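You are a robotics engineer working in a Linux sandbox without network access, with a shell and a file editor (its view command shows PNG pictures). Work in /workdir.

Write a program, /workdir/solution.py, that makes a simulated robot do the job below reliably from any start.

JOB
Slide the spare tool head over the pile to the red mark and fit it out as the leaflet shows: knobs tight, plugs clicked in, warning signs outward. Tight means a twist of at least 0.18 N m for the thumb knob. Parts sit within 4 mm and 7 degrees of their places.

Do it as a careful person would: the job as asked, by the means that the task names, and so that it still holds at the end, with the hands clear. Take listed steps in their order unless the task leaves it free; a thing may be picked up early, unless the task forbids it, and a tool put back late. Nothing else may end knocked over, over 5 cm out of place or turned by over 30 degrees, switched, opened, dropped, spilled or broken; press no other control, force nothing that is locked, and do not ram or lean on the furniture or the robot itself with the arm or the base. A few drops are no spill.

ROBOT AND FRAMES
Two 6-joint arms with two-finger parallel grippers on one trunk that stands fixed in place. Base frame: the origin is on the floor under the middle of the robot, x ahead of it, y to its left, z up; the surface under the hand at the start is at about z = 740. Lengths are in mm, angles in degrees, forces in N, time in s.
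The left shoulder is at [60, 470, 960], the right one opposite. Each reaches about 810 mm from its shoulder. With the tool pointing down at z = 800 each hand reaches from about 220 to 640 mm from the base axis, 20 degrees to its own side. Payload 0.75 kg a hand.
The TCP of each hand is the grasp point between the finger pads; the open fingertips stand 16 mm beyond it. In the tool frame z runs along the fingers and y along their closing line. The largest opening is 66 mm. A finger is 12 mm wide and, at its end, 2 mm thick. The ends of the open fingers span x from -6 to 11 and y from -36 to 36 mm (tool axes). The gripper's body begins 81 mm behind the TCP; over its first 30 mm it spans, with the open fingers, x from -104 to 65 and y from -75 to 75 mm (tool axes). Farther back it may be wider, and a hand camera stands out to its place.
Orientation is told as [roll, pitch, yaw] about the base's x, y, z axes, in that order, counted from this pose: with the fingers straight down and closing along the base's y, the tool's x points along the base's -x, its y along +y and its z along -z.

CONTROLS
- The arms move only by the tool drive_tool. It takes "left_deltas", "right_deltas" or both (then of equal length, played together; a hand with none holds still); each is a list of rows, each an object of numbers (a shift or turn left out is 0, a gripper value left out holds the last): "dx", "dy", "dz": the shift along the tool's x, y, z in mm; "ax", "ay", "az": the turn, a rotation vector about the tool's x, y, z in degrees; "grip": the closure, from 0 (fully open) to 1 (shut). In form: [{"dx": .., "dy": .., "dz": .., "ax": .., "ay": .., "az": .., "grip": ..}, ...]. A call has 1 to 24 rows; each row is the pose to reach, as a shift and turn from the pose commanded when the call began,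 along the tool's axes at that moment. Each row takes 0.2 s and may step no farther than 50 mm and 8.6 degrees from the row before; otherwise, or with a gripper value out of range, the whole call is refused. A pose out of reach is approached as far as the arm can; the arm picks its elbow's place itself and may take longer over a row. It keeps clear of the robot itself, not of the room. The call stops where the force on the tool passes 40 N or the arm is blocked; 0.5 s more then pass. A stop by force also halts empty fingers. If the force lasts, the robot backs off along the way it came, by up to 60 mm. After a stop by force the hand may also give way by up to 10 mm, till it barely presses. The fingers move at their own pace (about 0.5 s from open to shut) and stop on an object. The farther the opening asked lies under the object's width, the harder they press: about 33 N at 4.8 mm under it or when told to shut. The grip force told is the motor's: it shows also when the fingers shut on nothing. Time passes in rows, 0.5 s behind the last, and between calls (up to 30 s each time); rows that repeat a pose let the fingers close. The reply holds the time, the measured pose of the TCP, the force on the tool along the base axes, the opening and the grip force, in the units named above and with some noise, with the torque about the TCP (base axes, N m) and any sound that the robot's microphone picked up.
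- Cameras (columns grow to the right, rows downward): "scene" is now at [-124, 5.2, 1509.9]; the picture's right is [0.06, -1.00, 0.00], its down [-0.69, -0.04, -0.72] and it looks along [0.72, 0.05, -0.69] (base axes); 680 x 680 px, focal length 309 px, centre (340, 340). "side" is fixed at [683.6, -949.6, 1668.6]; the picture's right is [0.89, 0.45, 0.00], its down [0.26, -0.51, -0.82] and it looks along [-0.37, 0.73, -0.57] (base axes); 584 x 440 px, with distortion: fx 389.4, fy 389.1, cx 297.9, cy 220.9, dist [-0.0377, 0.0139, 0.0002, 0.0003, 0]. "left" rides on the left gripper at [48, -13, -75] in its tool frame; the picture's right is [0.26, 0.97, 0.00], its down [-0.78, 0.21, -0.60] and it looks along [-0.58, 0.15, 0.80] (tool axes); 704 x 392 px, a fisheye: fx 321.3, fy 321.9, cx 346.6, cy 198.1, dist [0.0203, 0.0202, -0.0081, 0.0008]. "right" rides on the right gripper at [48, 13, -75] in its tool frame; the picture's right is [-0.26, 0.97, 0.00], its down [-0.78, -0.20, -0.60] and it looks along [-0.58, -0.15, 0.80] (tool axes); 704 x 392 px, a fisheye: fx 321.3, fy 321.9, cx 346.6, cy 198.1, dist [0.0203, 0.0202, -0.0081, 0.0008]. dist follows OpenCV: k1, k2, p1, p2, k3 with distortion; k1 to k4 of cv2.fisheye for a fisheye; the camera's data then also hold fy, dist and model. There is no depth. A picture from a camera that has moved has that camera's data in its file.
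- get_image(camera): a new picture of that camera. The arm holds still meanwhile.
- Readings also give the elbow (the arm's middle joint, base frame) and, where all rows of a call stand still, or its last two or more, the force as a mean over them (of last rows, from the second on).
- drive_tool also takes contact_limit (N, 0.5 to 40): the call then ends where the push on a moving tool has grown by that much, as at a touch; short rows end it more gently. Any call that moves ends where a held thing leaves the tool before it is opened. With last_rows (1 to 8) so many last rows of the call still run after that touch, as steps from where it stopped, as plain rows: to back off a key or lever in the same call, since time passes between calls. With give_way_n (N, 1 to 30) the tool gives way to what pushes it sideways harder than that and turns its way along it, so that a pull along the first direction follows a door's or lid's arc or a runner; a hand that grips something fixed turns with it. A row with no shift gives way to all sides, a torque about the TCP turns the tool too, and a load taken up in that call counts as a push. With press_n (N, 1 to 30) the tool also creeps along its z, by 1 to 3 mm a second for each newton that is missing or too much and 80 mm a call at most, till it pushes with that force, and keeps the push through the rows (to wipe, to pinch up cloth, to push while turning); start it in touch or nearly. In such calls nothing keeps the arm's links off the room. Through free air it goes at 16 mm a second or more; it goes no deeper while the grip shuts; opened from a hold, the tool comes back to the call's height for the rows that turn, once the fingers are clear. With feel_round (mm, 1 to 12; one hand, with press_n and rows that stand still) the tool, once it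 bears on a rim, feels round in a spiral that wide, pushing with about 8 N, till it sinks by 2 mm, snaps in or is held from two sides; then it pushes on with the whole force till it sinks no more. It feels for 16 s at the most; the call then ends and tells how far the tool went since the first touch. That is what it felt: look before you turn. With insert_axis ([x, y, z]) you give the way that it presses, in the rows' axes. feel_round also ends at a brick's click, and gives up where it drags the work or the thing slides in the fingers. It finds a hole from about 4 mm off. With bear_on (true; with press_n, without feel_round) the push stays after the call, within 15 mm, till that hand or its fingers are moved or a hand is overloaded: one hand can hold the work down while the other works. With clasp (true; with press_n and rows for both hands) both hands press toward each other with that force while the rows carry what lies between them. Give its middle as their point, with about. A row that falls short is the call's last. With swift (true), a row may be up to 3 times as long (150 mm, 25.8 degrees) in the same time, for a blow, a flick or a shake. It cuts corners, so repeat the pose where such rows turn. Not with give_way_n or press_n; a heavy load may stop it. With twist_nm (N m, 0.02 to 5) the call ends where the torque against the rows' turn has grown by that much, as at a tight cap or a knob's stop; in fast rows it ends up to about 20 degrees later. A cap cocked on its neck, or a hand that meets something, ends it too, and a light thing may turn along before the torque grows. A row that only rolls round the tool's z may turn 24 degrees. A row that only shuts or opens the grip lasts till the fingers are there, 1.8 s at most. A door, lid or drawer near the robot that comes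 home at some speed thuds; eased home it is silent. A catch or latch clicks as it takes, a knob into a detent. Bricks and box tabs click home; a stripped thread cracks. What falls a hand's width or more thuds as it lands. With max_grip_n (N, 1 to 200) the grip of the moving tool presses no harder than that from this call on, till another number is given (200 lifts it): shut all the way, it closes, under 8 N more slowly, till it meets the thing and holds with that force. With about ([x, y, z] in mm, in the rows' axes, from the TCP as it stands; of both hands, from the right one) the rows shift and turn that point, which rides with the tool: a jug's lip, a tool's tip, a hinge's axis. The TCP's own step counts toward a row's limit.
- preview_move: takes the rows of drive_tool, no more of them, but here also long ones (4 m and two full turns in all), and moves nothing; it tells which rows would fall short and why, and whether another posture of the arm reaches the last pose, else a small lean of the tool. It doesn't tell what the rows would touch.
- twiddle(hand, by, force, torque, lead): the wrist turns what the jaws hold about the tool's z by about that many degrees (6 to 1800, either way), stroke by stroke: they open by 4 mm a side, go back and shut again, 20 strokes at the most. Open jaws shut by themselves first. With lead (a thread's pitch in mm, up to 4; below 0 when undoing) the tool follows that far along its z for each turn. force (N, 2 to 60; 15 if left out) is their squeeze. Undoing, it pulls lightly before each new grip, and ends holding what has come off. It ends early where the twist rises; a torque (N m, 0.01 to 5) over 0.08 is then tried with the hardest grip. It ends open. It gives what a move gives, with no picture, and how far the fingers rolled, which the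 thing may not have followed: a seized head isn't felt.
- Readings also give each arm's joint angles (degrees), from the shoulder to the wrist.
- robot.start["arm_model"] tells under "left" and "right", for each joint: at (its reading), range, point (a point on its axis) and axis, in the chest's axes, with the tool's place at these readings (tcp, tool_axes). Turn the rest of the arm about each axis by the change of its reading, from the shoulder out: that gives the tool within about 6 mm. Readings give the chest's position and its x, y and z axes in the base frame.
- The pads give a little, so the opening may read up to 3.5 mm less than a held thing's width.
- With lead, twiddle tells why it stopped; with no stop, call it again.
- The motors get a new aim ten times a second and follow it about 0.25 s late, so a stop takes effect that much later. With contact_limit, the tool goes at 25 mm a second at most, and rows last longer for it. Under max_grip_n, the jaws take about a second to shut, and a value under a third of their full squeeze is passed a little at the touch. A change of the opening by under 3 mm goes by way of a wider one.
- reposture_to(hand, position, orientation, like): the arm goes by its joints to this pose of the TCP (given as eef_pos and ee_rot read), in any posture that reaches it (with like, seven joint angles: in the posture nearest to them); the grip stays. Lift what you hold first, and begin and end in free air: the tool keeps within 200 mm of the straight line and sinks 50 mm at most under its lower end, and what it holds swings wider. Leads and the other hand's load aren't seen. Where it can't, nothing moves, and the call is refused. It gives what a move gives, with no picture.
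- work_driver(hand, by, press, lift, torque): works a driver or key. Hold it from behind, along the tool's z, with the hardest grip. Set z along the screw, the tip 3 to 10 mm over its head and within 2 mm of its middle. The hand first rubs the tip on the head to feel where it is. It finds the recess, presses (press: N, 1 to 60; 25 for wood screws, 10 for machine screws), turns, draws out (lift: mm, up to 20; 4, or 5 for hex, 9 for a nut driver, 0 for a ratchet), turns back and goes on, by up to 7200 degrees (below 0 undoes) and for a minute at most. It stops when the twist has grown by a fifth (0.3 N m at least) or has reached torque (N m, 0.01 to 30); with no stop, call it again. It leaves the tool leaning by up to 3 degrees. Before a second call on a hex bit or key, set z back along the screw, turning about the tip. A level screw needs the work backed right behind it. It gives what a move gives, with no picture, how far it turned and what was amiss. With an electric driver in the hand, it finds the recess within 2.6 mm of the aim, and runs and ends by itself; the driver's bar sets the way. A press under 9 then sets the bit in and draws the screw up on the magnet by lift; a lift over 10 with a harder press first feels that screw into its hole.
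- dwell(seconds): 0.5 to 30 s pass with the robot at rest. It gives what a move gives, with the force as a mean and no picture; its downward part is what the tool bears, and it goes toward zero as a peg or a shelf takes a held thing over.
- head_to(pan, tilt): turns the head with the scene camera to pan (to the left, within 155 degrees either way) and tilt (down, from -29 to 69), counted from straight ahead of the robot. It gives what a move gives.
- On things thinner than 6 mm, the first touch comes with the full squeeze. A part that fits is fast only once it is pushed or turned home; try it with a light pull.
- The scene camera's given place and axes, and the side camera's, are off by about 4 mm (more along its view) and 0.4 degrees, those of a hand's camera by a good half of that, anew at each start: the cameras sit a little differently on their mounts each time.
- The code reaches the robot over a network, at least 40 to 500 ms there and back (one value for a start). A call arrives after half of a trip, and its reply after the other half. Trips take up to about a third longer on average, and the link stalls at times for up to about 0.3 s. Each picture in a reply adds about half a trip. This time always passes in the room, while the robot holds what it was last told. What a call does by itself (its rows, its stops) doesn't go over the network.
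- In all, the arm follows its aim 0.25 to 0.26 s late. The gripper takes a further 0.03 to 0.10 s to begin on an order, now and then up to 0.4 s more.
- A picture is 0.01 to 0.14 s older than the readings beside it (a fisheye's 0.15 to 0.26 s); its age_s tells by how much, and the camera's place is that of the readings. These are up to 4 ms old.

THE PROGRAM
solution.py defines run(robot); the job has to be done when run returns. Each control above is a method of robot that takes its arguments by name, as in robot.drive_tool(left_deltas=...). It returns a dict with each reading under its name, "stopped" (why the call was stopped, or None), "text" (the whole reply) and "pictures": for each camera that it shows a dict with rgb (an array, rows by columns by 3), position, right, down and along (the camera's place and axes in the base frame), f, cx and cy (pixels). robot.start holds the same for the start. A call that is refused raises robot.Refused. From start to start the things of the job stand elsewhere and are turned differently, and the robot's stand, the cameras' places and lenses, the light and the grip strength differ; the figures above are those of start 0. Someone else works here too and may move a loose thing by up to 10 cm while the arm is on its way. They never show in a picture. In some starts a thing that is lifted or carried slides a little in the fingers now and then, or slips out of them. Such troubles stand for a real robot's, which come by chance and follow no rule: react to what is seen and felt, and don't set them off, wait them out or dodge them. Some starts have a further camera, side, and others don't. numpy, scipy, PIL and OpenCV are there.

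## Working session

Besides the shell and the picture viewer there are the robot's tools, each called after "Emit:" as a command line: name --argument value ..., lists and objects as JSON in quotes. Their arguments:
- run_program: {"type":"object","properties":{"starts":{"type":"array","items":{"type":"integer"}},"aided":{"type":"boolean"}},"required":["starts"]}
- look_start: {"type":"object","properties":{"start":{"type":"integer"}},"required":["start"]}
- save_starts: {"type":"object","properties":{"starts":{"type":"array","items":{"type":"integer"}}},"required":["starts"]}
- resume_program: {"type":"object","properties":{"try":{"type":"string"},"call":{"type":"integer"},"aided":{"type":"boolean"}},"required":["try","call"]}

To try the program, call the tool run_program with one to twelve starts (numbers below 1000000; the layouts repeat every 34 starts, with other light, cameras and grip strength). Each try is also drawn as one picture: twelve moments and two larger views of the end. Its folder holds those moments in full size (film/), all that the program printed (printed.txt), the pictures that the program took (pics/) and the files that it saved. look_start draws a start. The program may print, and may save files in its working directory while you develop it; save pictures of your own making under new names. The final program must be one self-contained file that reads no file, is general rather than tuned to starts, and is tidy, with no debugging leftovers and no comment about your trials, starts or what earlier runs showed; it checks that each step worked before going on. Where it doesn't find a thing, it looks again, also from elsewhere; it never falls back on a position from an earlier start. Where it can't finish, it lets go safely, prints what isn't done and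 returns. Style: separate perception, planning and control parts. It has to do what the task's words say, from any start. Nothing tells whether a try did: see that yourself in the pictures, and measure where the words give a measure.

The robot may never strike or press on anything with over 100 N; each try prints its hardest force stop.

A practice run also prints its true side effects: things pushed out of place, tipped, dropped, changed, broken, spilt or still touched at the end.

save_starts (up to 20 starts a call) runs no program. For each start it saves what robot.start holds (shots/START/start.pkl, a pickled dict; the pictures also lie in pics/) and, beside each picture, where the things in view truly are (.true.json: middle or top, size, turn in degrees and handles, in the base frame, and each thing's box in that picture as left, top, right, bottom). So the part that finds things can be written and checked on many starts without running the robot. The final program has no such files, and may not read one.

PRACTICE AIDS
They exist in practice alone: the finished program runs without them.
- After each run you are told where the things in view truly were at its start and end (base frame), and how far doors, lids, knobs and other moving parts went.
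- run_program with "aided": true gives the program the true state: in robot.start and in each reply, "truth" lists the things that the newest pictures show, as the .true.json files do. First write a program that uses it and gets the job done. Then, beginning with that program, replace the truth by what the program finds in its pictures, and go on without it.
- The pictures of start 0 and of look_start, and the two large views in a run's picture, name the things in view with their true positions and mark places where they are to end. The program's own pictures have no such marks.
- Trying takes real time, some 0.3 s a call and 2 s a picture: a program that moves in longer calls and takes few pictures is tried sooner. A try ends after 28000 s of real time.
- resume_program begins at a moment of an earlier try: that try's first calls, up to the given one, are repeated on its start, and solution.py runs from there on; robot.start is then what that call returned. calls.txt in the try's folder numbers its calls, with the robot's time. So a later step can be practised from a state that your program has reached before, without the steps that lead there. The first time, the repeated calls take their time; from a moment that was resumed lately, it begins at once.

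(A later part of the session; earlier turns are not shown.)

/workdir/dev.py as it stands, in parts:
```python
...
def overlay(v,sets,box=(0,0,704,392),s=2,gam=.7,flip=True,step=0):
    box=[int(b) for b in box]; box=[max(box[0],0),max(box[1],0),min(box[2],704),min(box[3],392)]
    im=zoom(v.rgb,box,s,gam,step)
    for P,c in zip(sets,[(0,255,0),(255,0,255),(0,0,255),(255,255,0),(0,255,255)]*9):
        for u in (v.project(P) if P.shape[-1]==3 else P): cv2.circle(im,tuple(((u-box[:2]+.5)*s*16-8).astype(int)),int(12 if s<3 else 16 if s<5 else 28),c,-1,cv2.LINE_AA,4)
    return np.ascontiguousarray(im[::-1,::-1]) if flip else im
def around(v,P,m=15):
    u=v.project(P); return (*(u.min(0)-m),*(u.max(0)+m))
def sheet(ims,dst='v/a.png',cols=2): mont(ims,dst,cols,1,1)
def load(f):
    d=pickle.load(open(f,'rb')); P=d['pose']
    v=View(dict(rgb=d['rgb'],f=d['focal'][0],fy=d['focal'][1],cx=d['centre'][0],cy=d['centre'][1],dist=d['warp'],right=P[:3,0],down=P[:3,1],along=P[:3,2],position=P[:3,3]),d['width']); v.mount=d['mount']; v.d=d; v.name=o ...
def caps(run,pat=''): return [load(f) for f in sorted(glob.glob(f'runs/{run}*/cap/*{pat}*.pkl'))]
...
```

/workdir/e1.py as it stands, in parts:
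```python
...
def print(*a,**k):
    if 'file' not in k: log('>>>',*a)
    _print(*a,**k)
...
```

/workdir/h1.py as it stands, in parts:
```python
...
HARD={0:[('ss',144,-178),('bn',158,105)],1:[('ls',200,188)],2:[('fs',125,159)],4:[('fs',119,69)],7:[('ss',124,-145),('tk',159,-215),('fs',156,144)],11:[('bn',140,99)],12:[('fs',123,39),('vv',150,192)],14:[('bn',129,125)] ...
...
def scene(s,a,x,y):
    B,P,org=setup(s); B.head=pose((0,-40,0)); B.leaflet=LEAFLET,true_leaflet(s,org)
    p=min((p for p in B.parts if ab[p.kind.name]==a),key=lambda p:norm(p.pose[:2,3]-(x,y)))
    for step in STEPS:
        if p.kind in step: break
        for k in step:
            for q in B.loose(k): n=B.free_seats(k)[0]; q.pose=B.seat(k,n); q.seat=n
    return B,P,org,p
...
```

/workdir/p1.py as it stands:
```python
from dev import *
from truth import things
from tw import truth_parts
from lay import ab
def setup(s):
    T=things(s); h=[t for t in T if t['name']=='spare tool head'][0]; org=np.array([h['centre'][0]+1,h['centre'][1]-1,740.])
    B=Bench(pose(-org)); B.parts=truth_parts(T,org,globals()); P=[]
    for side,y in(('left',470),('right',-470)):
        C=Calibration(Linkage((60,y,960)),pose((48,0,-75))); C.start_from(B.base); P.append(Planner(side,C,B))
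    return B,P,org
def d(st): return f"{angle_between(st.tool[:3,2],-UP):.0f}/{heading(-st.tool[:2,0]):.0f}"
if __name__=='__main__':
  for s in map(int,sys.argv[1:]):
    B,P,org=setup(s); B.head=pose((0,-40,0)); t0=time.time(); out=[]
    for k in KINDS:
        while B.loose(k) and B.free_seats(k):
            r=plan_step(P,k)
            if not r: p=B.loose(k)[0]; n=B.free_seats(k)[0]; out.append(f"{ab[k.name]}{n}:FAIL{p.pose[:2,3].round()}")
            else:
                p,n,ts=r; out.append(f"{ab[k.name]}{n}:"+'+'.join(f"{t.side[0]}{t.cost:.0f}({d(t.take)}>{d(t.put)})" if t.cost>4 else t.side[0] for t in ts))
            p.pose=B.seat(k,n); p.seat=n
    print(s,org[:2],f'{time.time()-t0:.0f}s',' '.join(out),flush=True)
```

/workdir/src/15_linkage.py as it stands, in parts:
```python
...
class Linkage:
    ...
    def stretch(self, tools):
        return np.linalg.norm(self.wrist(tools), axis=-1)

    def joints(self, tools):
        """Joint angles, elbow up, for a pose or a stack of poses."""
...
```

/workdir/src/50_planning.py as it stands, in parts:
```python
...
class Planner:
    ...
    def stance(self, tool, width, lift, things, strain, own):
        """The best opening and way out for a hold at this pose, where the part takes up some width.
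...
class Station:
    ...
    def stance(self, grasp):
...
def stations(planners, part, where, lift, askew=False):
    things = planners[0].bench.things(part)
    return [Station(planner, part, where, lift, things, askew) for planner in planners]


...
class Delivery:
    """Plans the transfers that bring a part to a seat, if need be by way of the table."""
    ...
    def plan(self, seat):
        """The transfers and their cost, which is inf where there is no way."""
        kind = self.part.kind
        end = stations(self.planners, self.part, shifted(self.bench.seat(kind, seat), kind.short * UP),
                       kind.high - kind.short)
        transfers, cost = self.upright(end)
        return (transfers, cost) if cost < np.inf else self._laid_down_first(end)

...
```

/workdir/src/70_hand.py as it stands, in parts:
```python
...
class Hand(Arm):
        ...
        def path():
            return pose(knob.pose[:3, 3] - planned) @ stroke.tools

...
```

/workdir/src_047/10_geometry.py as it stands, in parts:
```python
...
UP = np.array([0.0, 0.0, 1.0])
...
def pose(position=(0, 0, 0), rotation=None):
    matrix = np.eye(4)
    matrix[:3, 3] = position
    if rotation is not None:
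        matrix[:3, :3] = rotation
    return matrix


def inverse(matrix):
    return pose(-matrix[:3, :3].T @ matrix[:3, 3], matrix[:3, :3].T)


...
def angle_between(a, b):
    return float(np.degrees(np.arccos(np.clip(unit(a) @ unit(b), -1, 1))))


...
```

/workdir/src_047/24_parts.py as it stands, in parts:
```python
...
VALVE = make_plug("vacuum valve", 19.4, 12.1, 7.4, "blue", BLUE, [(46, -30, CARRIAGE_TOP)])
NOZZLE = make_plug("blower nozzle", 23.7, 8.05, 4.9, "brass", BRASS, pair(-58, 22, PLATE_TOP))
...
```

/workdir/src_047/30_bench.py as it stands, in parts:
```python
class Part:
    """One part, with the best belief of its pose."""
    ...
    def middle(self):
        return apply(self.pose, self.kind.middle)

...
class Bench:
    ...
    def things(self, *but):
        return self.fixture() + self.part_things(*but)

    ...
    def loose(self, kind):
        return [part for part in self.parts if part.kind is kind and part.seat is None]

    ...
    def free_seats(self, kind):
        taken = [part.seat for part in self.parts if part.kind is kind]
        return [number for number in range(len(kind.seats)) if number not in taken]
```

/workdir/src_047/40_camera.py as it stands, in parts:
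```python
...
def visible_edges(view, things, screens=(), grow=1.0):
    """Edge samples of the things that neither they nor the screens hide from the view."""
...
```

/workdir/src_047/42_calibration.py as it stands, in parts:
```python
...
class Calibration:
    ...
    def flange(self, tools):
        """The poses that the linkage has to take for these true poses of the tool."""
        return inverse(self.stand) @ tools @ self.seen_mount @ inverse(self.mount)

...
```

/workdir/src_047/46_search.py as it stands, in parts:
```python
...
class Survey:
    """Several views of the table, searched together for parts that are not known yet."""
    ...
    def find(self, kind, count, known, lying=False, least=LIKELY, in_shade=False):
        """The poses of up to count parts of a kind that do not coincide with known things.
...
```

```bash
cd /workdir && awk '/^== vv 0 left/,/^== bn 0/' runs/048_start11/log.txt | cut -c1-150 | head -150
```

```text
== vv 0 left 1 g 32 50/-90 50/-30 cost 7.8 t 1057.3
   [128] pre [0.1 -0.6 0.0 0.0 0.0 -0.0] 0.81 124 cam (0.69, 229)
   [129] pre [-0.1 -0.2 0.0 0.0 0.0 -0.0] 0.87 90 cam (0.64, 189)
   squeeze 5 23.1
   grip left 22.4 31.0 [19.3, -1.6, 0.2]
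   [130] held [2.6 -0.2 1.4 0.1 -0.8 0.2] 0.82 114 cam 0.64 w 22.4
   [131] held [0.3 -0.0 -0.2 0.1 -0.3 -0.1] 0.72 115 cam 0.71 w 22.4
   ! left 1090.1 ['left hand out of reach, approached as far as the arm can: row 1 (row 1: joint 2 at its end (1 is at the shoulder); short by 7.0 mm 
>>> Trying again: the left hand was stopped.
   [132] held [-0.2 -0.0 0.3 -0.1 0.2 0.1] 0.73 115 cam None w 22.4
== vv 0 left 1 g 32 held 50/-0 cost 1.1 t 1091.4
   [133] held [0.3 0.0 -0.4 0.2 0.4 -0.2] 0.77 115 cam 0.72 w 22.4
== vv 0 left 1 g 12 60/0 60/-20 cost 7.0 t 1108.0
   TRUTH vacuum valve [-164.  -72.   17.] 0
   [134] pre [0.5 0.4 0.0 0.0 0.0 0.0] 0.78 116 cam (0.71, 452)
   [135] pre [-0.7 -0.3 0.0 -0.0 -0.0 -0.0] 0.76 105 cam (0.77, 312)
   squeeze 5 23.1
   grip left 22.4 32.1 [2.2, -5.7, -0.9]
   [136] held [-0.1 -0.3 -1.2 0.4 -0.5 -0.8] 0.78 89 cam 0.72 w 22.4
   [137] held [0.2 0.0 -0.2 0.0 0.5 -0.0] 0.83 91 cam 0.69 w 22.4
   settle [0.0 0.0 22.4] [-0.9 -0.8 0.2]
   settle [0.0 0.0 22.4] [0.5 1.2 -0.7]
   tip to [0.0 0.0 14.4] [0.2 0.5 18.1] [-12.8, 14.1, 4.5]
   [138] held [-0.1 -0.0 0.2 -0.0 -0.2 0.0] 0.82 79 cam 0.72 w 22.4
   tip to [0.0 0.0 23.4] [-0.2 0.1 19.6] [-14.0, 17.3, -0.3]
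   tip to [0.0 0.0 30.4] [-0.6 0.1 26.2] [-8.3, 9.4, -3.4]
   [139] held [0.0 -0.0 -0.0 -0.1 0.2 0.1] 0.78 91 cam 0.71 w 22.4
   [140] held [0.3 -0.0 -0.1 0.1 1.1 -0.1] 0.79 94 cam 0.69 w 22.4
   settle [0.0 0.0 22.4] [-0.0 0.6 -0.4]
   settle [0.0 0.0 22.4] [0.5 -0.1 0.4]
   tip to [0.0 0.0 14.4] [1.2 -1.2 20.0] [5.1, -7.8, 4.6]
   [141] held [-0.3 0.1 0.2 -0.1 -1.0 0.2] 0.83 85 cam 0.71 w 22.4
   tip to [0.0 0.0 23.4] [0.3 -0.1 20.6] [-7.1, 7.7, -2.6]
   tip to [1.0 0.0 30.4] [1.3 0.5 29.3] [-2.2, 3.0, -6.6]
   [142] held [0.2 -0.1 -0.2 0.0 0.9 -0.1] 0.83 94 cam 0.71 w 22.4
   [143] held [-0.2 0.0 0.1 -0.1 -0.9 0.2] 0.77 93 cam 0.71 w 22.4
   settle [1.0 0.0 22.4] [-0.3 -0.4 -0.1]
   settle [1.0 0.0 22.4] [-0.2 -0.2 -0.1]
   tip to [1.0 0.0 14.4] [0.7 -0.7 18.5] [-12.9, 13.2, 7.3]
   [144] held [0.2 -0.0 -0.1 0.0 0.9 -0.1] 0.83 83 cam 0.77 w 22.4
   tip to [1.0 0.0 23.4] [0.1 -0.6 19.4] [-14.4, 15.4, 2.4]
   tip to [0.5 0.9 30.4] [0.8 0.4 29.3] [1.3, -1.6, -6.7]
   [145] held [-0.1 0.1 0.1 0.0 0.1 0.0] 0.8 95 cam 0.71 w 22.4
   settle [0.5 0.9 22.4] [-0.9 -0.9 -0.3]
   settle [0.5 0.9 22.4] [0.2 0.8 -1.9]
   tip to [0.5 0.9 14.4] [2.2 1.9 19.8] [8.5, -8.6, 6.0]
   [146] held [-0.2 -0.0 -0.0 -0.1 -1.1 0.2] 0.82 86 cam 0.73 w 22.4
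   tip to [0.5 0.9 23.4] [-1.1 0.8 19.0] [-8.6, 10.7, -0.9]
   tip to [-0.5 0.9 30.4] [-2.0 0.8 30.3] [-2.0, 1.9, -6.8]
   [147] held [0.2 0.0 0.1 0.1 1.2 -0.2] 0.8 96 cam 0.69 w 22.4
   settle [-0.5 0.9 22.4] [-0.2 -0.4 -1.0]
   settle [-0.5 0.9 22.4] [0.3 0.6 0.5]
   tip to [-0.5 0.9 14.4] [-1.4 0.4 12.7] [-3.5, 2.5, 6.8]
   [148] held [-0.2 0.0 0.1 -0.2 -0.8 0.3] 0.84 73 cam 0.69 w 22.4
   tip to [-0.7 0.2 0.0] [0.4 -0.5 7.5] [-17.1, 17.5, 9.1]
   tip to [-0.7 0.2 0.0] [0.6 -0.3 5.5] [3.1, -5.1, 7.8]
   tip to [-0.7 0.2 0.0] [0.6 -0.3 5.1] [7.1, -7.4, 7.5]
   TRUTH vacuum valve [ 34. -69. 114.] 1
   [149] seated vv [0.5 -0.0 4.6 -0.6 -0.9 -0.0] z 97.1 0.77 95 cam 0.72
   [150] seated vv [0.4 -0.0 4.4 -0.5 -0.1 0.0] z 96.9 0.71 110 cam 0.72
   [151] seated vv [-0.1 -0.2 4.7 -1.1 -0.7 0.0] z 97.2 0.77 109 cam 0.7
   [152] seated vv [0.4 -0.1 4.3 -0.6 -0.0 -0.0] z 96.8 0.76 110 cam 0.73
   [153] seated vv [0.0 0.0 0.0 0.0 0.0 0.0] z 92.5 0.0 0 cam 0.73
>>> Trying again: the vacuum valve sits badly.
== vv 0 left 1 g 33 61/-19 60/-20 cost 7.7 t 1193.0
   [154] pre [1.5 -0.2 0.0 0.0 -0.0 0.0] 0.76 109 cam (0.7, 197)
   [155] pre [-1.3 0.1 0.0 -0.0 0.0 0.0] 0.83 54 cam (0.68, 102)
   squeeze 5 23.1
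   grip left 22.4 32.2 [-7.1, 8.7, -0.3]
   ! left 1208.1 ['stopped in row 2 (left hand): the force on the tool passed its limit at 40 N (the readings are from after the stop); the commanded 
>>> Trying again: the left hand was stopped.
== vv 0 left 1 g 54 59/-29 60/-20 cost 8.1 t 1212.1
   [156] pre [5.6 -2.4 -2.0 -3.1 -4.9 -0.0] 0.73 93 cam (0.76, 156)
   [157] pre [-1.4 0.3 0.0 0.0 -0.0 0.0] 0.85 87 cam (0.69, 124)
   squeeze 5 23.4
   grip left 22.4 31.9 [1.2, -1.5, 0.7]
>>> Trying again: the vacuum valve is stuck.
   TRUTH vacuum valve [-32. -43. 108.] 90
== searched 3 160 1252.7 rg[5 -310 0] rg[5 -400 0] sg[75 -355 0] bn[140 99 0] bn[160 438 0] vv[-40 -48 112]L missing []
== vv 0 left 2 g 87 42/92 12/-8 cost 14.3 t 1252.7
   [161] pre [-0.2 -0.2 0.2 -0.2 0.8 -0.3] 0.75 97 cam (0.75, 276)
   [162] pre [0.2 0.0 -0.9 0.3 -1.2 0.0] 0.77 99 cam (0.72, 198)
   squeeze 5 42.3
   grip left 41.6 31.6 [1.6, -0.1, 0.4]
   [163] held [1.8 -0.3 -2.5 -0.3 2.0 -6.5] 0.73 95 cam 0.69 w 41.6
   [164] held [1.9 -0.0 -2.8 -1.8 2.5 2.4] 0.72 96 cam 0.69 w 41.6
   [165] held [1.9 -0.1 -2.7 -1.3 2.0 -2.1] 0.73 95 cam 0.69 w 41.6
   [166] held [-0.5 0.0 0.5 0.4 -0.6 0.2] 0.76 97 cam None w 42.0
== vv 0 left 1 g 33 30/-101 60/-20 cost 6.2 t 1295.7
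   TRUTH vacuum valve [-188.  247.    6.] 90
   [167] pre [2.1 1.6 -1.2 2.3 -0.2 -0.3] 0.79 113 cam (0.74, 114)
   [168] pre [-0.3 -0.8 0.5 -2.0 0.3 -0.1] 0.83 108 cam None
   squeeze 5 23.1
   grip left 22.4 30.6 [-6.8, 6.5, 3.6]
   [169] held [1.8 -0.3 0.5 0.4 0.5 -0.0] 0.86 91 cam 0.66 w 22.4
   [170] held [0.0 0.2 0.1 -0.1 0.1 -0.2] 0.81 91 cam 0.73 w 22.4
   settle [0.0 0.0 22.4] [1.2 0.6 0.7]
   settle [0.0 0.0 22.4] [0.6 -0.3 1.3]
   tip to [0.0 0.0 14.4] [1.9 -0.4 19.7] [7.5, -7.1, 7.0]
   [171] held [0.0 -0.1 -0.1 -0.0 -0.3 0.2] 0.88 86 cam 0.67 w 22.4
   tip to [0.0 0.0 23.4] [-1.5 1.0 17.5] [-10.9, 13.6, -0.9]
   tip to [0.0 0.0 30.4] [-0.4 -0.3 28.7] [-10.1, 10.5, -3.3]
   [172] held [0.1 0.0 -0.2 0.1 -0.1 -0.1] 0.84 92 cam 0.73 w 22.4
   [173] held [0.0 0.0 -0.1 0.0 0.1 -0.1] 0.84 92 cam 0.72 w 22.4
   settle [0.0 0.0 22.4] [-0.4 -1.6 0.7]
   settle [0.0 0.0 22.4] [0.4 -0.5 2.6]
   tip to [0.0 0.0 14.4] [0.5 -1.3 18.7] [4.6, -5.8, 5.2]
   [174] held [-0.2 -0.1 0.4 -0.2 0.1 0.4] 0.81 84 cam 0.69 w 22.4
   tip to [0.0 0.0 23.4] [-0.7 0.8 19.2] [-7.7, 7.1, -3.4]
   tip to [1.0 0.0 30.4] [0.8 0.2 28.2] [-5.4, 4.9, -5.7]
   [175] held [-0.0 0.1 0.1 -0.0 0.3 -0.1] 0.83 91 cam 0.73 w 22.4
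   settle [1.0 0.0 22.4] [-0.0 -0.0 -0.0]
   settle [1.0 0.0 22.4] [0.2 -0.2 0.0]
   tip to [1.0 0.0 14.4] [2.8 -0.7 20.2] [4.9, -6.8, 8.5]
   [176] held [-0.0 0.1 -0.1 -0.1 -0.0 -0.0] 0.85 85 cam 0.69 w 22.4
   tip to [1.0 0.0 23.4] [-0.5 0.7 18.4] [-10.4, 12.1, -0.9]
   tip to [0.5 0.9 30.4] [-0.1 2.5 25.6] [-3.1, 2.8, -7.3]
   [177] held [0.1 -0.2 -0.3 0.0 -0.1 0.3] 0.85 91 cam 0.72 w 22.4
   settle [0.5 0.9 22.4] [0.7 0.5 0.1]
   settle [0.5 0.9 22.4] [-0.3 0.2 -1.0]
   tip to [0.5 0.9 14.4] [0.6 -1.1 18.4] [4.0, -6.4, 7.3]
   [178] held [-0.1 0.1 -0.1 -0.1 0.2 -0.0] 0.8 82 cam 0.71 w 22.4
   tip to [0.5 0.9 23.4] [0.4 -0.1 22.5] [-12.8, 13.6, 0.0]
   tip to [-0.5 0.9 30.4] [-0.2 1.6 28.0] [-3.8, 5.1, -5.7]
   [179] held [0.0 -0.1 0.1 -0.1 0.4 0.3] 0.84 91 cam 0.7 w 22.4
   settle [-0.5 0.9 22.4] [0.3 1.1 -1.0]
   settle [-0.5 0.9 22.4] [-1.6 -0.0 -2.6]
   tip to [-0.5 0.9 14.4] [-1.1 0.2 15.4] [6.4, -8.9, 2.9]
   [180] held [-0.0 -0.1 0.1 0.0 -0.3 0.1] 0.89 75 cam 0.72 w 22.4
   tip to [-0.6 0.2 0.2] [0.2 -0.3 6.7] [2.0, -3.6, 7.8]
   tip to [-0.6 0.2 0.0] [0.5 -0.5 5.9] [4.1, -5.5, 8.7]
   press -6.0 [-4.4, 6.9, 9.4] [38.1 -66.0 138.3]
   press -12.0 [8.3, -5.9, 11.4] [37.6 -65.0 137.2]
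   ! left 1371.4 ['heard: snap']
   press -18.0 [-0.4, 4.6, 18.3] [37.1 -63.5 136.1]
   TRUTH vacuum valve [ 34. -68. 110.] 1
   [181] seated vv [0.3 0.2 1.1 -0.5 -0.8 -0.0] z 93.6 0.68 94 cam 0.68
== bn 0 left 1 g 31 40/-0 40/-40 cost 2.5 t 1375.4
```

```bash
cd /workdir && cat src/30_bench.py | sed -n 1,102p; cat > /tmp/q.py <<'E'
import sys; sys.path.insert(0,'/workdir')
from h1 import *
s=11; a,x,y=HARD[s][0]; B,P,org,p=scene(s,a,x,y); pl=P[0]
for v in caps('048_start11'):
    n=int(v.name[:3])
    if n in (131,137,148,149,154,155,180):
        T=v.pose@inverse(v.mount); print(n,T[:3,3],pl.calibration.joints(T),pl.linkage.stretch(pl.calibration.flange(T)),angle_between(T[:3,2],-UP))
seat=B.seat(VALVE,0); q=B.loose(VALVE)[0]
S=stations(P,q,seat,VALVE.high)[0]
for g in (9,10,11,12,13,31,32,33,34,53,54):
    st=S.stance(g)
    if st.cost<99: print(g,d(st),round(st.cost,1),round(S.costs[g],1),pl.calibration.joints(st.tool),pl.linkage.stretch(pl.calibration.flange(st.tool)))
E
python /tmp/q.py
```

```text
class Part:
    """One part, with the best belief of its pose."""

    def __init__(self, kind, where):
        self.kind, self.pose = kind, where
        self.seat = None            # the number of its place, once it is fitted
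        self.fast = False           # whether it has clicked in, or been turned tight
        self.mishaps = {side: np.zeros(len(kind.grasps)) for side in SIDES}     # by hand and grasp

    @property
    def thing(self):
        return self.kind.body, self.pose

    @property
    def middle(self):
        return apply(self.pose, self.kind.middle)

    @property
    def upright(self):
        return bool(self.pose[2, 2] > 0.97)

    @property
    def shows_yaw(self):
        return bool(not self.kind.round or abs(self.pose[2, 2]) < 0.97)


class Bench:
    """What is known of the work, in the fixture's frame. A thing is a (body, pose)."""

    def __init__(self, base):
        self.base = base            # the robot's base
        self.head = np.eye(4)
        self.leaflet = LEAFLET_ROOM, np.eye(4)
        self.parts = []

    def fixture(self):
        return [(HEAD, self.head), (FRAME, np.eye(4)), (RACKS, np.eye(4))]

    def part_things(self, *but):
        return [part.thing for part in self.parts if part not in but]

    def things(self, *but):
        return self.fixture() + self.part_things(*but)

    def grounded(self, points):
        """The points, moved onto what a loose part can rest on there: the table, the racks and the like."""
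        points = points * (1, 1, 0)
        for body, where in self.fixture():
            for corners in body.hull_corners[:2]:
                low, high = apply(where, [corners.min(0), corners.max(0)])
                points[((points > low) & (points < high))[..., :2].all(-1) & (points[..., 2] < high[2]), 2] = high[2]
        return points

    def depth(self, kind, where):
        """How far a part's foot is under the ground about it, as in a hole or a slot."""
        skin = apply(where, kind.skin)
        foot = skin[skin[:, 2] < skin[:, 2].min() + 0.2].mean(0, keepdims=True)
        return (self.grounded(foot) - foot)[0, 2]

    def settled(self, kind, where, steepest):
        """The pose, lowered and tilted by up to some angle, at which a part rests on the ground."""
        skin, ahead = apply(where, kind.skin), heading(where[:3, 2])
        centre = skin.mean(0)
        tilts = [0 * UP]
        if np.ptp(self.grounded(skin)[:, 2]) > 0:
            tilts += [angle * rot_z(ahead + aside)[:, 0]
                      for angle in range(5, steepest + 1, 5) for aside in range(0, 360, 45)]
        points = (skin - centre) @ Rotation.from_rotvec(tilts, degrees=True).as_matrix().swapaxes(1, 2) + centre
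        lifts = (self.grounded(points) - points)[..., 2].max(1)
        least = (lifts + 0.03 * np.linalg.norm(tilts, axis=1)).argmin()
        return nudged(where, np.r_[lifts[least] * UP, tilts[least]], centre)

    def ground(self, spacing):
        x, y = np.meshgrid(np.arange(*TABLE_XS, spacing), np.arange(*TABLE_YS, spacing), indexing="ij")
        return self.grounded(np.stack([x, y, 0.0 * x], -1))

    def move_head(self, distance):
        """The head has moved along its rails, and the fitted parts with it."""
        self.head = shifted(self.head, (0, distance, 0))
        for part in self.parts:
            if part.seat is not None:
                part.pose = shifted(part.pose, (0, distance, 0))

    @property
    def head_miss(self):
        """What the head has to move along y to stand at the mark."""
        return -TRAVEL - self.head[1, 3]

    def seat(self, kind, number):
        return self.head @ kind.seats[number]

    def loose(self, kind):
        return [part for part in self.parts if part.kind is kind and part.seat is None]

    def missing(self, kind):
        return len(kind.seats) - sum(part.kind is kind for part in self.parts)

    def free_seats(self, kind):
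        taken = [part.seat for part in self.parts if part.kind is kind]
        return [number for number in range(len(kind.seats)) if number not in taken]
131 [ 43.77 -66.66 168.23] [-41.46  60.64  32.62  14.    38.69 -19.11] 595.3236472324821 49.45708603444746
137 [ 42.1  -71.37 157.67] [-45.12  59.88  40.96  44.48  31.34 -53.29] 585.5745337492704 58.32408799908578
148 [ 41.51 -67.61 143.08] [-45.05  58.71  48.73  62.    24.82 -72.54] 573.6952634960656 62.610568473236896
149 [ 21.11 -60.09 176.73] [-46.01  50.44  58.97  68.73  24.43 -80.06] 554.0270174909962 63.63461211655317
154 [ 15.92 -58.1  175.85] [-46.01  49.54  59.1   60.52  25.38 -72.36] 553.7585609015676 60.75029454390679
155 [ 38.85 -65.95 137.66] [-44.96  58.56  49.03  58.16  25.21 -69.21] 573.1892388574411 60.82336417712485
180 [ 38.16 -66.52 150.15] [-44.95  57.6   47.82  52.28  26.79 -63.34] 575.2297302980741 59.7868517055198
11 50/-30 5.0 1.1 [-41.64  62.41  36.41  16.55  32.86 -21.56] 591.2807626749751
12 60/-20 2.8 2.0 [-44.98  60.84  45.25  54.31  26.77 -64.3 ] 579.3409260074282
32 50/-30 3.6 2.3 [-41.72  60.65  39.3   17.17  31.8  -22.3 ] 587.7666274857755
33 60/-20 1.9 3.2 [-45.17  59.39  47.67  56.04  26.36 -66.3 ] 575.4726776127253
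53 50/-30 3.8 3.0 [-41.69  60.93  38.26  16.79  32.52 -21.85] 589.0729171810525
54 60/-20 2.0 3.9 [-45.11  59.51  46.91  54.94  26.68 -65.04] 576.7163140324187
```

```bash
cd /workdir && cat src/46_search.py; cat t6.py | head -20
```

```text
# =============================================================================
# Perception: finding the fixture, the leaflet and the parts
# =============================================================================

def red_spots(view):
    """The middles of the largest red patches, as pixels."""
    red, green, blue = np.moveaxis(view.tone, -1, 0)
    mask = (red - np.maximum(green, blue) > 0.5) & (green - blue < 0.25)
    _, _, sizes, middles = cv2.connectedComponentsWithStats(mask.astype(np.uint8))
    areas = sizes[1:, cv2.CC_STAT_AREA]
    return [middles[1 + i] for i in np.argsort(-areas)[:3] if areas[i] > 80]


def find_fixture(view, calibration, joints, yaw):
    """Start a calibration by the head's red handle, with the fixture turned by about yaw."""
    for pixel in red_spots(view):
        calibration.start_from(np.eye(4))
        view.pose = calibration.camera(joints)
        handle = view.on_level(pixel, TABLE_TOP + HANDLE[2])
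        calibration.start_from(pose(HANDLE) @ inverse(pose(handle, rot_z(yaw))))
        view.pose = calibration.camera(joints)
        fit = fit_camera(view, Bench(calibration.base).fixture(), [], calibration.doubt(joints))
        if fit and fit.count > 200:
            calibration.learn(joints, view.pose, fit.covariance)
            return True
    return False


def best(options):
    """Of some (score, pose), the one with the highest score."""
    return max(options, key=lambda option: option[0])


def shift_grid(reach, step):
    steps = np.arange(-reach, reach + 0.1, step)
    return np.stack(np.meshgrid(steps, steps), -1).reshape(-1, 2)


def closeness(points, point, spread):
    """1 for points right over or under a point, falling to 0 farther away."""
    return np.exp(-0.5 * (np.linalg.norm((points - point)[..., :2], axis=-1) / spread) ** 2)


class Survey:
    """Several views of the table, searched together for parts that are not known yet."""

    SPACING, LIKELY, SURE = 4.0, 0.27, 0.45
    TO_TINT = np.float32([[1 / 3, 1 / 3, 1 / 3], [1, -1, 0], [0.5, 0.5, -1]])

    def __init__(self, bench, lost=(), views=()):
        """lost: the parts to be found anew, as last believed. The search is closest about the first."""
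        self.bench, self.views = bench, []
        self.ground, self.lost = bench.ground(self.SPACING), lost
        self.odds = 1 + 5 * closeness(self.ground, lost[0].middle, 120) if lost else 1.0
        for view in views:
            self.add(view)

    def add(self, view):
        view.depth = depth_image(view, self.bench.things() + view.fingers())
        table = self.ground[::5, ::5].reshape(-1, 3)
        pixels, weights = self._see(view, table[(table[:, 2] == 0) & (table[:, 0] < 150)])
        if (weights > 0).sum() > 10:
            view.table_tone = np.median(sample(view.tone, pixels[weights > 0]), 0)
            view.thrift()
            self.views.append(view)

    @staticmethod
    def _see(view, points):
        """The points' pixels, and how well the view shows each: from 0 to 1."""
        pixels, distance = view.project(points), np.linalg.norm(points - view.eye, axis=-1)
        free = view.shows(pixels, 6) & (sample(view.depth, pixels)[..., 0] > distance - 3)
        return pixels, free * ((560 - distance) / 250).clip(0, 1)

    def spots(self, kind, height, broad=False):
        """Points at a height over the ground at which the views agree on a patch of the kind's colour."""
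        points, total, weight = self.ground + height * UP, 0.0, 0.3
        surround, blur = ((181, 181), 4.5) if broad else ((61, 61), 1.0)
        for view in self.views:
            pixels, weights = self._see(view, points)
            tint = (view.tone - view.table_tone) @ self.TO_TINT.T
            likeness = np.exp(-0.5 * (((tint - kind.tint[0]) / kind.tint[1]) ** 2).sum(2)).astype(np.float32)
            patch = cv2.GaussianBlur(likeness, (0, 0), 2.5) - 0.8 * cv2.blur(likeness, surround)
            total, weight = total + weights * sample(patch, pixels)[..., 0], weight + weights
        score = cv2.GaussianBlur(total / weight, (0, 0), blur) * self.odds
        peaks = (score == cv2.dilate(score, np.ones((9, 9)))) & (score > 0.05)
        return points[peaks][np.argsort(-score[peaks])]

    def _agreement(self, thing, shifts, blur, most):
        """For each shift of a body, the weight of its edges that the best views bear out; and that of all they show."""
        outline = apply(thing[1], thing[0].corners[::max(1, len(thing[0].corners) // 12)])
        total, weight = np.zeros(len(shifts)), 0.0
        for view in sorted(self.views, key=lambda view: -self._see(view, outline)[1].sum())[:most]:
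            points, tangents = visible_edges(view, [thing])
            weights = self._see(view, points)[1] if len(points) else np.zeros(0)
            if weights.any():
                points, tangents, weights = (array[weights > 0] for array in (points, tangents, weights))
                pixels, normals = edge_normals(view, points, tangents)
                flow = np.stack([view.project(points + axis) - pixels for axis in np.eye(3)[:2]])
                total += edge_agreement(view, pixels + np.tensordot(shifts, flow, 1), normals, blur) @ weights
                weight += weights.sum()
        return total, weight

    def match(self, thing, reach, step, blur, most=5):
        """Shift a body over the table to where its edges agree best with the views: (score, pose)."""
        shifts = shift_grid(reach, step)
        total, weight = self._agreement(thing, shifts, blur, most)
        return total.max() / (weight + 60), shifted(thing[1], (*shifts[total.argmax()], 0))

    def lacks(self, thing):
        """Whether the views show a thing's place well, and do not show it there."""
        total, weight = self._agreement(thing, shift_grid(3, 1), 1.2, 5)
        return weight > 70 and total.max() < 0.22 * weight

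    def standing(self, kind, spot):
        """The best pose of a part that stands with its bulk near a spot: (score, pose)."""
        def turned(where, yaw):
            where = nudged(where, vec(0, 0, 0, 0, 0, yaw), apply(where, kind.bulk))
            return kind.body, shifted(where, self.bench.depth(kind, where) * UP)

        where = pose(spot - kind.bulk)
        if kind.round:
            return self.match((kind.body, self.match((kind.body, where), 10, 2, 1.5)[1]), 2, 0.5, 0.8)
        _, where = best(self.match(turned(where, yaw), 14, 2, 2.0, 3) for yaw in range(0, 360, 15))
        _, where = best(self.match(turned(where, yaw), 3, 1, 1.2) for yaw in (-10, -5, 0, 5, 10))
        return best(self.match(turned(where, yaw), 1.5, 0.5, 0.8) for yaw in (-2, 0, 2))

    def lying(self, kind, rest, spot):
        """The best pose of a part that has fallen, maybe across an edge, with its bulk near a spot: (score, pose)."""
        def resting(where, yaw):
            flat = pose(rotation=rot_z(heading(where[:3, :3] @ rest[0, :3]) + yaw)) @ rest
            flat = shifted(flat, apply(where, kind.bulk) - apply(flat, kind.bulk))
            return kind.body, self.bench.settled(kind, flat, 45)

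        def above_ground(where):
            skin = apply(where, kind.skin)
            return (self.bench.grounded(skin) - skin)[:, 2].max() < 2

        where = shifted(rest, spot - apply(rest, kind.bulk))
        rough = [self.match(resting(where, yaw), 20, 2, 2.0, 3) for yaw in range(0, 360, 15)]
        score, where = best(self.match(resting(where, yaw), 6, 1, 1.2) for yaw in (-10, -5, 0, 5, 10)
                            for _, where in sorted(rough, key=lambda option: -option[0])[:4])
        for size in (2, 2, 1) if score > self.LIKELY / 2 else ():
            for twist in np.diag([0, 0, 1, 2, 2, 2])[2:]:
                others = [nudged(where, k * twist, apply(where, kind.bulk)) for k in (-size, size)]
                score, where = best(self.match((kind.body, other), 1.5 * size, 0.5 * size, 0.4 + 0.4 * size)
                                    for other in [where, *filter(above_ground, others)])
        return score, where

    def signs(self, where):
        """How much the views speak for, or against, the guard's signs being where this pose has them."""
        evidence = 0.0
        for view in self.views:
            facing = unit(where[:3, 3] - view.eye) @ where[:3, 0]
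            patches = [self._see(view, apply(where, points)) for points in (SIGNS, MARGIN)]
            if facing > 0 and all(weights.any() for _, weights in patches):
                sign, bare = (np.average(sample(view.tone, pixels).mean(1), weights=weights)
                              for pixels, weights in patches)
                evidence += facing * patches[0][1].mean() * (sign - bare - 0.3)
        return evidence

    def signs_shown(self, where):
        """The guard's pose, turned over if the views show its signs to be so."""
        return max(where @ GUARD_FLIPS, key=self.signs)

    def leaflet(self):
        """The leaflet's pose, behind the fixture, or None."""
        _, where = best(self.match((LEAFLET, pose((x, y, 0), rot_z(yaw))), 20, 4, 2.5, 4)
                        for x in (140, 180, 220) for y in (-140, -100, -60, -20) for yaw in range(-16, 17, 4))
        for reach, step, blur, yaws in ((8, 2, 2.0, (-3, -1.5, 0, 1.5, 3)), (2, 1, 1.0, (-1, -0.5, 0, 0.5, 1))):
            score, where = best(self.match((LEAFLET, where @ pose(rotation=rot_z(yaw))), reach, step, blur, 8)
                                for yaw in yaws)
        return where if score > 0.15 else None

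    def find(self, kind, count, known, lying=False, least=LIKELY, in_shade=False):
        """The poses of up to count parts of a kind that do not coincide with known things.

        in_shade: the lane behind the frame, where colours tell little, is searched by edges alone.
        """
        def vacant(points, things):
            return all(body.distance(apply(inverse(where), points)).min() > 3 for body, where in things)

        def chosen(bar):
            things = []
            for score, where in sorted(options, key=lambda option: -option[0]):
                if score > bar and vacant(apply(where, [kind.bulk, kind.middle]), things + others):
                    things.append((kind.body, where))
            return [where for _, where in things[:count]]

        others = [thing for thing in known if thing[0] is not RACKS]
        options = [self.match((kind.body, slot), 3, 0.5, 0.8) for slot in kind.slots if not lying]
        for rest in kind.rests[::-1] if kind.topples and self.lost else kind.rests[1:] if lying else kind.rests[:1]:
            height, fallen = apply(rest, kind.bulk)[2], rest[2, 2] < 0.9
            spots = (spot for spot in self.spots(kind, height, fallen and kind.topples) if vacant([spot], known))
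            spots = list(itertools.islice(spots, 12 if fallen else 30 if kind.round else 6))
            if in_shade and kind.round and not fallen:
                spots += [vec(x, y - TRAVEL / 2, height) for x in range(LANE_XS[0] + 20, LANE_XS[1], 20)
                          for y in range(-LANE_END, LANE_END, 20)]
            deceptive = fallen and kind is SEPARATOR        # its two ends look alike
            for spot in spots:
                if len(chosen(self.SURE + 0.2 * deceptive)) < count:
                    options.append(self.lying(kind, rest, spot) if fallen else self.standing(kind, spot))
            if deceptive and options:
                options.append(self.lying(kind, rest, apply(best(options)[1], 2 * kind.middle - kind.bulk)))
        return [self.signs_shown(where) if kind is GUARD else where for where in chosen(least)]
from dev import *
run='046_start12'
ims=[]
for n in (167,169,177,168):
    v=load(glob.glob(f'runs/{run}/cap/{n:03d}*')[0]); box=around(v,np.array([[132,411,10.]]),70)
    rest=FORWARDER.rests[1]
    ims.append(overlay(v,[np.array([[132,411,10.],[148,394,12]])],box,s=3))
sheet(ims,cols=4)
B=Bench(pose((-588.8,-68.5,-738.6))); B.head=pose((0,-40,0))
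V=[load(f) for f in sorted(glob.glob(f'runs/{run}/cap/*sv*.pkl')) if 167<=int(f[-10:-7])<=187]
S=Survey(B,[Part(FORWARDER,pose((116,346,40)))])
for v in V: S.add(v)
for sp in ((148,398,12),(138,402,12),(132,411,12)):
    s,w=S.lying(FORWARDER,FORWARDER.rests[1],vec(*sp)); print(s,apply(w,[(0,0,0),FORWARDER.bulk,(0,0,73)]).round())
k=FORWARDER; rest=k.rests[1]; h=apply(rest,k.bulk)[2]; print(h,S.spots(k,h)[:5])
sp=S.spots(k,h)[0]
def resting(where,yaw):
    flat = pose(rotation=rot_z(heading(where[:3, :3] @ rest[0, :3]) + yaw)) @ rest
    flat = shifted(flat, apply(where, k.bulk) - apply(flat, k.bulk))
    return k.body, B.settled(k, flat, 45)
```

```bash
cd /workdir && cat > z6.py <<'E'
from h1 import *
s=11; a,x,y=HARD[s][0]; B,P,org,p=scene(s,a,x,y)
for q in B.loose(NOZZLE)+B.loose(VALVE):
    if q is not p: n=B.free_seats(q.kind)[0]; q.pose=B.seat(q.kind,n); q.seat=n
B.parts.remove(p)
V=[load(f) for f in sorted(glob.glob('runs/048_start11/cap/*sv*.pkl'))[-3:]]
S=Survey(B,[Part(NOZZLE,pose((120,470,0)))],V)
w=S.find(NOZZLE,1,B.things()+[B.leaflet],True,.42)[0]; print(w); p.pose=w; B.parts.append(p)
D=Delivery(P,p); st=D.start[0]; print('take',min(st.stance(g).cost+st.costs[g] for g in range(len(st.floor))),B.free_seats(NOZZLE))
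for seat in (0,1):
    ts,c=D.plan(seat); print(seat,c,[(t.side,t.grasp,d(t.take),d(t.put)) for t in ts])
ims=[]
for v in V: ims.append(overlay(v,[visible_edges(v,[p.thing])[0]],around(v,p.middle[None],50),s=4))
sheet(ims,cols=3)
E
python z6.py; grep -n "located\|^cal\|leaflet" runs/048_start11/log.txt
```

```text
[[ -0.17  -0.98  -0.07 123.45]
 [ -0.01  -0.07   1.   434.89]
 [ -0.99   0.17   0.     7.34]
 [  0.     0.     0.     1.  ]]
take inf [1]
0 inf []
1 inf []
1:located left 5.9 [-596.1 -61.2 -740.2]
2:cal left [0.74, 0.71, 0.7, 0.68, 0.76, 0.77] [0.0 -0.0 -0.0 -1.8 -2.5 2.0]
3:cal right [0.72, 0.72, 0.68, 0.69, 0.72, 0.71] [-0.0 -0.0 -0.2 -0.4 -2.8 4.0]
```

View /workdir/v/a.png

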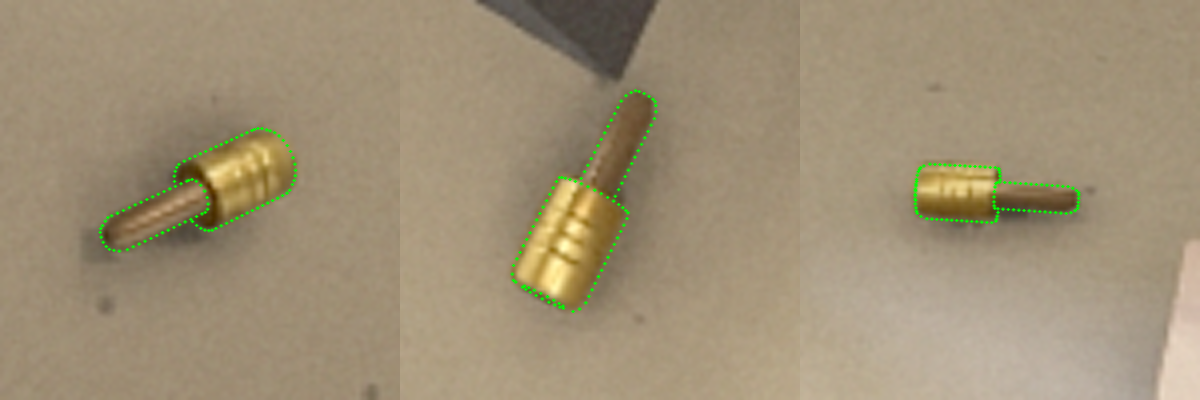

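```bash
cd /workdir && awk '/^== tighten right/,/^== tk 1/' runs/048_start12/log.txt | sed -e 's/\[[^]]*\] \([0-9.]*\) \([0-9.]*\)$/w\1/' -e 's/   \[[0-9]*\] seated tk \[[^]]*\]/\nS/' -e 's/    twist//' | tr '\n' ' ' | sed 's/ S /\nS /g; s/ ==/\n==/g' | cut -c1-330 | tail -45
```

```text
S z 109.5 0.76 137 cam 0.69  0.02 w28.3 
S z 109.2 0.8 137 cam 0.69  0.07 w28.3 
S z 108.8 0.79 137 cam 0.71  0.12 w28.7 
S z 108.5 0.77 137 cam 0.7  0.04 w28.3 
S z 108.1 0.79 137 cam 0.69  0.02 w28.5 
S z 107.8 0.77 137 cam 0.66  0.01 w28.6 
S z 107.4 0.79 136 cam 0.67  0.0 w28.2 
S z 107.4 0.74 137 cam 0.69  0.06 w28.7 
S z 106.9 0.78 137 cam 0.66  0.02 w28.3 
S z 106.5 0.78 137 cam 0.67  0.04 w28.3 
S z 106.2 0.76 137 cam 0.66  -0.03 w28.6    TRUTH thumb knob [ -62. -120.  119.] 0 
S z 105.9 0.8 137 cam 0.68  0.02 w28.2 
S z 105.6 0.79 138 cam 0.66  0.01 w28.6 
S z 105.3 0.8 137 cam 0.67  0.04 w28.4 
S z 105.1 0.79 137 cam 0.66  0.02 w28.3 
S z 104.7 0.83 137 cam 0.66  -0.05 w28.7 
S z 104.4 0.8 137 cam 0.67  -0.07 w28.2  -0.02 w28.2  -0.01 w28.2  0.05 w28.2  0.04 w28.2 
S z 104.1 0.79 118 cam 0.65  -0.08 w28.6  -0.08 w28.6  -0.04 w28.6  -0.02 w28.6  0.06 w28.4 
S z 103.7 0.78 118 cam 0.66  -0.02 w28.6  0.19 w28.7  0.32 w28.5  0.22 w28.7  0.22 w28.3  0.36 w28.3  0.28 w28.7  0.14 w28.4 
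S z 103.8 0.78 119 cam 0.65  0.3 w28.6  0.15 w28.6  0.21 w28.7  0.11 w28.3  0.14 w28.4  0.13 w28.5 
S z 103.7 0.83 118 cam 0.67  0.24 w28.5  0.2 w28.7  0.16 w28.3  0.14 w28.4  0.12 w28.4  0.14 w28.5 
S z 103.8 0.82 118 cam 0.65  0.28 w28.4  0.19 w28.7  0.21 w28.7  0.16 w28.4  0.15 w28.5  0.23 w28.6 
S z 103.7 0.77 118 cam 0.64  0.29 w28.4  0.27 w28.7  0.11 w28.5  0.21 w28.3  0.31 w28.2  0.36 w28.6  0.2 w28.6  0.27 w28.7 
S z 103.7 0.78 118 cam 0.66  0.3 w28.3  0.22 w28.7  0.19 w28.5  0.1 w28.6  0.2 w28.6  0.11 w28.7 
S z 103.8 0.78 118 cam 0.67  0.24 w28.3  0.22 w28.7  0.18 w28.6  0.16 w28.6  0.23 w28.7  0.18 w28.3  0.26 w28.7 
S z 103.7 0.78 118 cam 0.66  0.26 w28.3  0.26 w28.6  0.19 w28.6  0.13 w28.7  0.23 w28.7  0.14 w28.4  0.3 w28.7 
S z 103.6 0.82 118 cam 0.67  0.25 w28.3  0.25 w28.5  0.2 w28.7  0.21 w28.7  0.14 w28.4  0.2 w28.4  0.3 w28.6 
S z 103.7 0.81 118 cam 0.66  0.23 w28.3  0.29 w28.5  0.2 w28.7  0.16 w28.4  0.13 w28.4  0.14 w28.5  0.35 w28.6 >>> Trying again: a thumb knob did not come tight.
== tighten right 24 112.0 t 776.5 
S z 103.6 0.75 118 cam 0.66  0.2 w28.3  0.28 w28.4  0.24 w28.7  0.14 w28.5  0.12 w28.4  0.2 w28.6  0.28 w28.6 
S z 103.6 0.79 118 cam 0.67  0.16 w28.3  0.13 w28.5  0.12 w28.5  0.22 w28.6  0.26 w28.2  0.4 w28.5 
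S z 103.7 0.78 118 cam 0.66  0.14 w28.4  0.12 w28.4  0.15 w28.5  0.21 w28.6  0.28 w28.3  0.3 w28.3 
S z 103.7 0.8 118 cam 0.67  0.13 w28.3  0.1 w28.5  0.13 w28.6  0.25 w28.7  0.21 w28.3  0.28 w28.3 
S z 103.6 0.79 117 cam 0.65  0.2 w28.4  0.33 w28.3  0.29 w28.7  0.18 w28.5  0.2 w28.6  0.25 w28.3  0.31 w28.4  0.27 w28.7  0.19 w28.4  0.43 w28.3 
S z 103.6 0.8 118 cam 0.65  0.05 w28.4  0.14 w28.6  0.1 w28.6  0.13 w28.7  0.36 w28.3 
S z 103.6 0.82 118 cam 0.66  0.14 w28.5  0.14 w28.6  0.19 w28.7  0.25 w28.7  0.14 w28.4  0.34 w28.2 
S z 103.7 0.83 118 cam 0.66  0.21 w28.4  0.15 w28.2  0.16 w28.3  0.14 w28.4  0.11 w28.5  0.3 w28.3    TRUTH sheet separator [ -81. -116.   68.] 0    TRUTH thumb knob [ -62. -115.  117.] 0 
S z 103.7 0.8 118 cam 0.65  0.12 w28.5  0.15 w28.6  0.27 w28.7  0.12 w28.3  0.08 w28.4  0.35 w28.2 
S z 103.7 0.78 118 cam 0.63  0.18 w28.6  0.22 w28.7  0.18 w28.3  0.16 w28.3  0.18 w28.4  0.34 w28.3 
S z 103.5 0.78 116 cam 0.63  0.11 w28.5  0.11 w28.7  0.2 w28.7  0.11 w28.3  0.11 w28.4  0.3 w28.2    TRUTH sheet separator [-80.  58.  68.] 3 
S z 103.6 0.77 118 cam 0.64  0.28 w28.6  0.2 w28.3  0.16 w28.4  0.2 w28.3  0.11 w28.4  0.31 w28.2 
S z 103.7 0.82 118 cam 0.61  0.16 w28.6  0.18 w28.7  0.23 w28.7  0.05 w28.4  0.14 w28.4  0.3 w28.2 
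S z 103.7 0.78 118 cam 0.64  0.23 w28.7  0.16 w28.3  0.15 w28.4  0.15 w28.4  0.16 w28.5  0.31 w28.2 
S z 103.6 0.77 117 cam 0.65  0.28 w28.7  0.26 w28.3  0.42 w28.4  0.26 w28.6
== tk 1 left 1 g 10 40/-50 40/-60 cost 3.0 t 1055.9 
```

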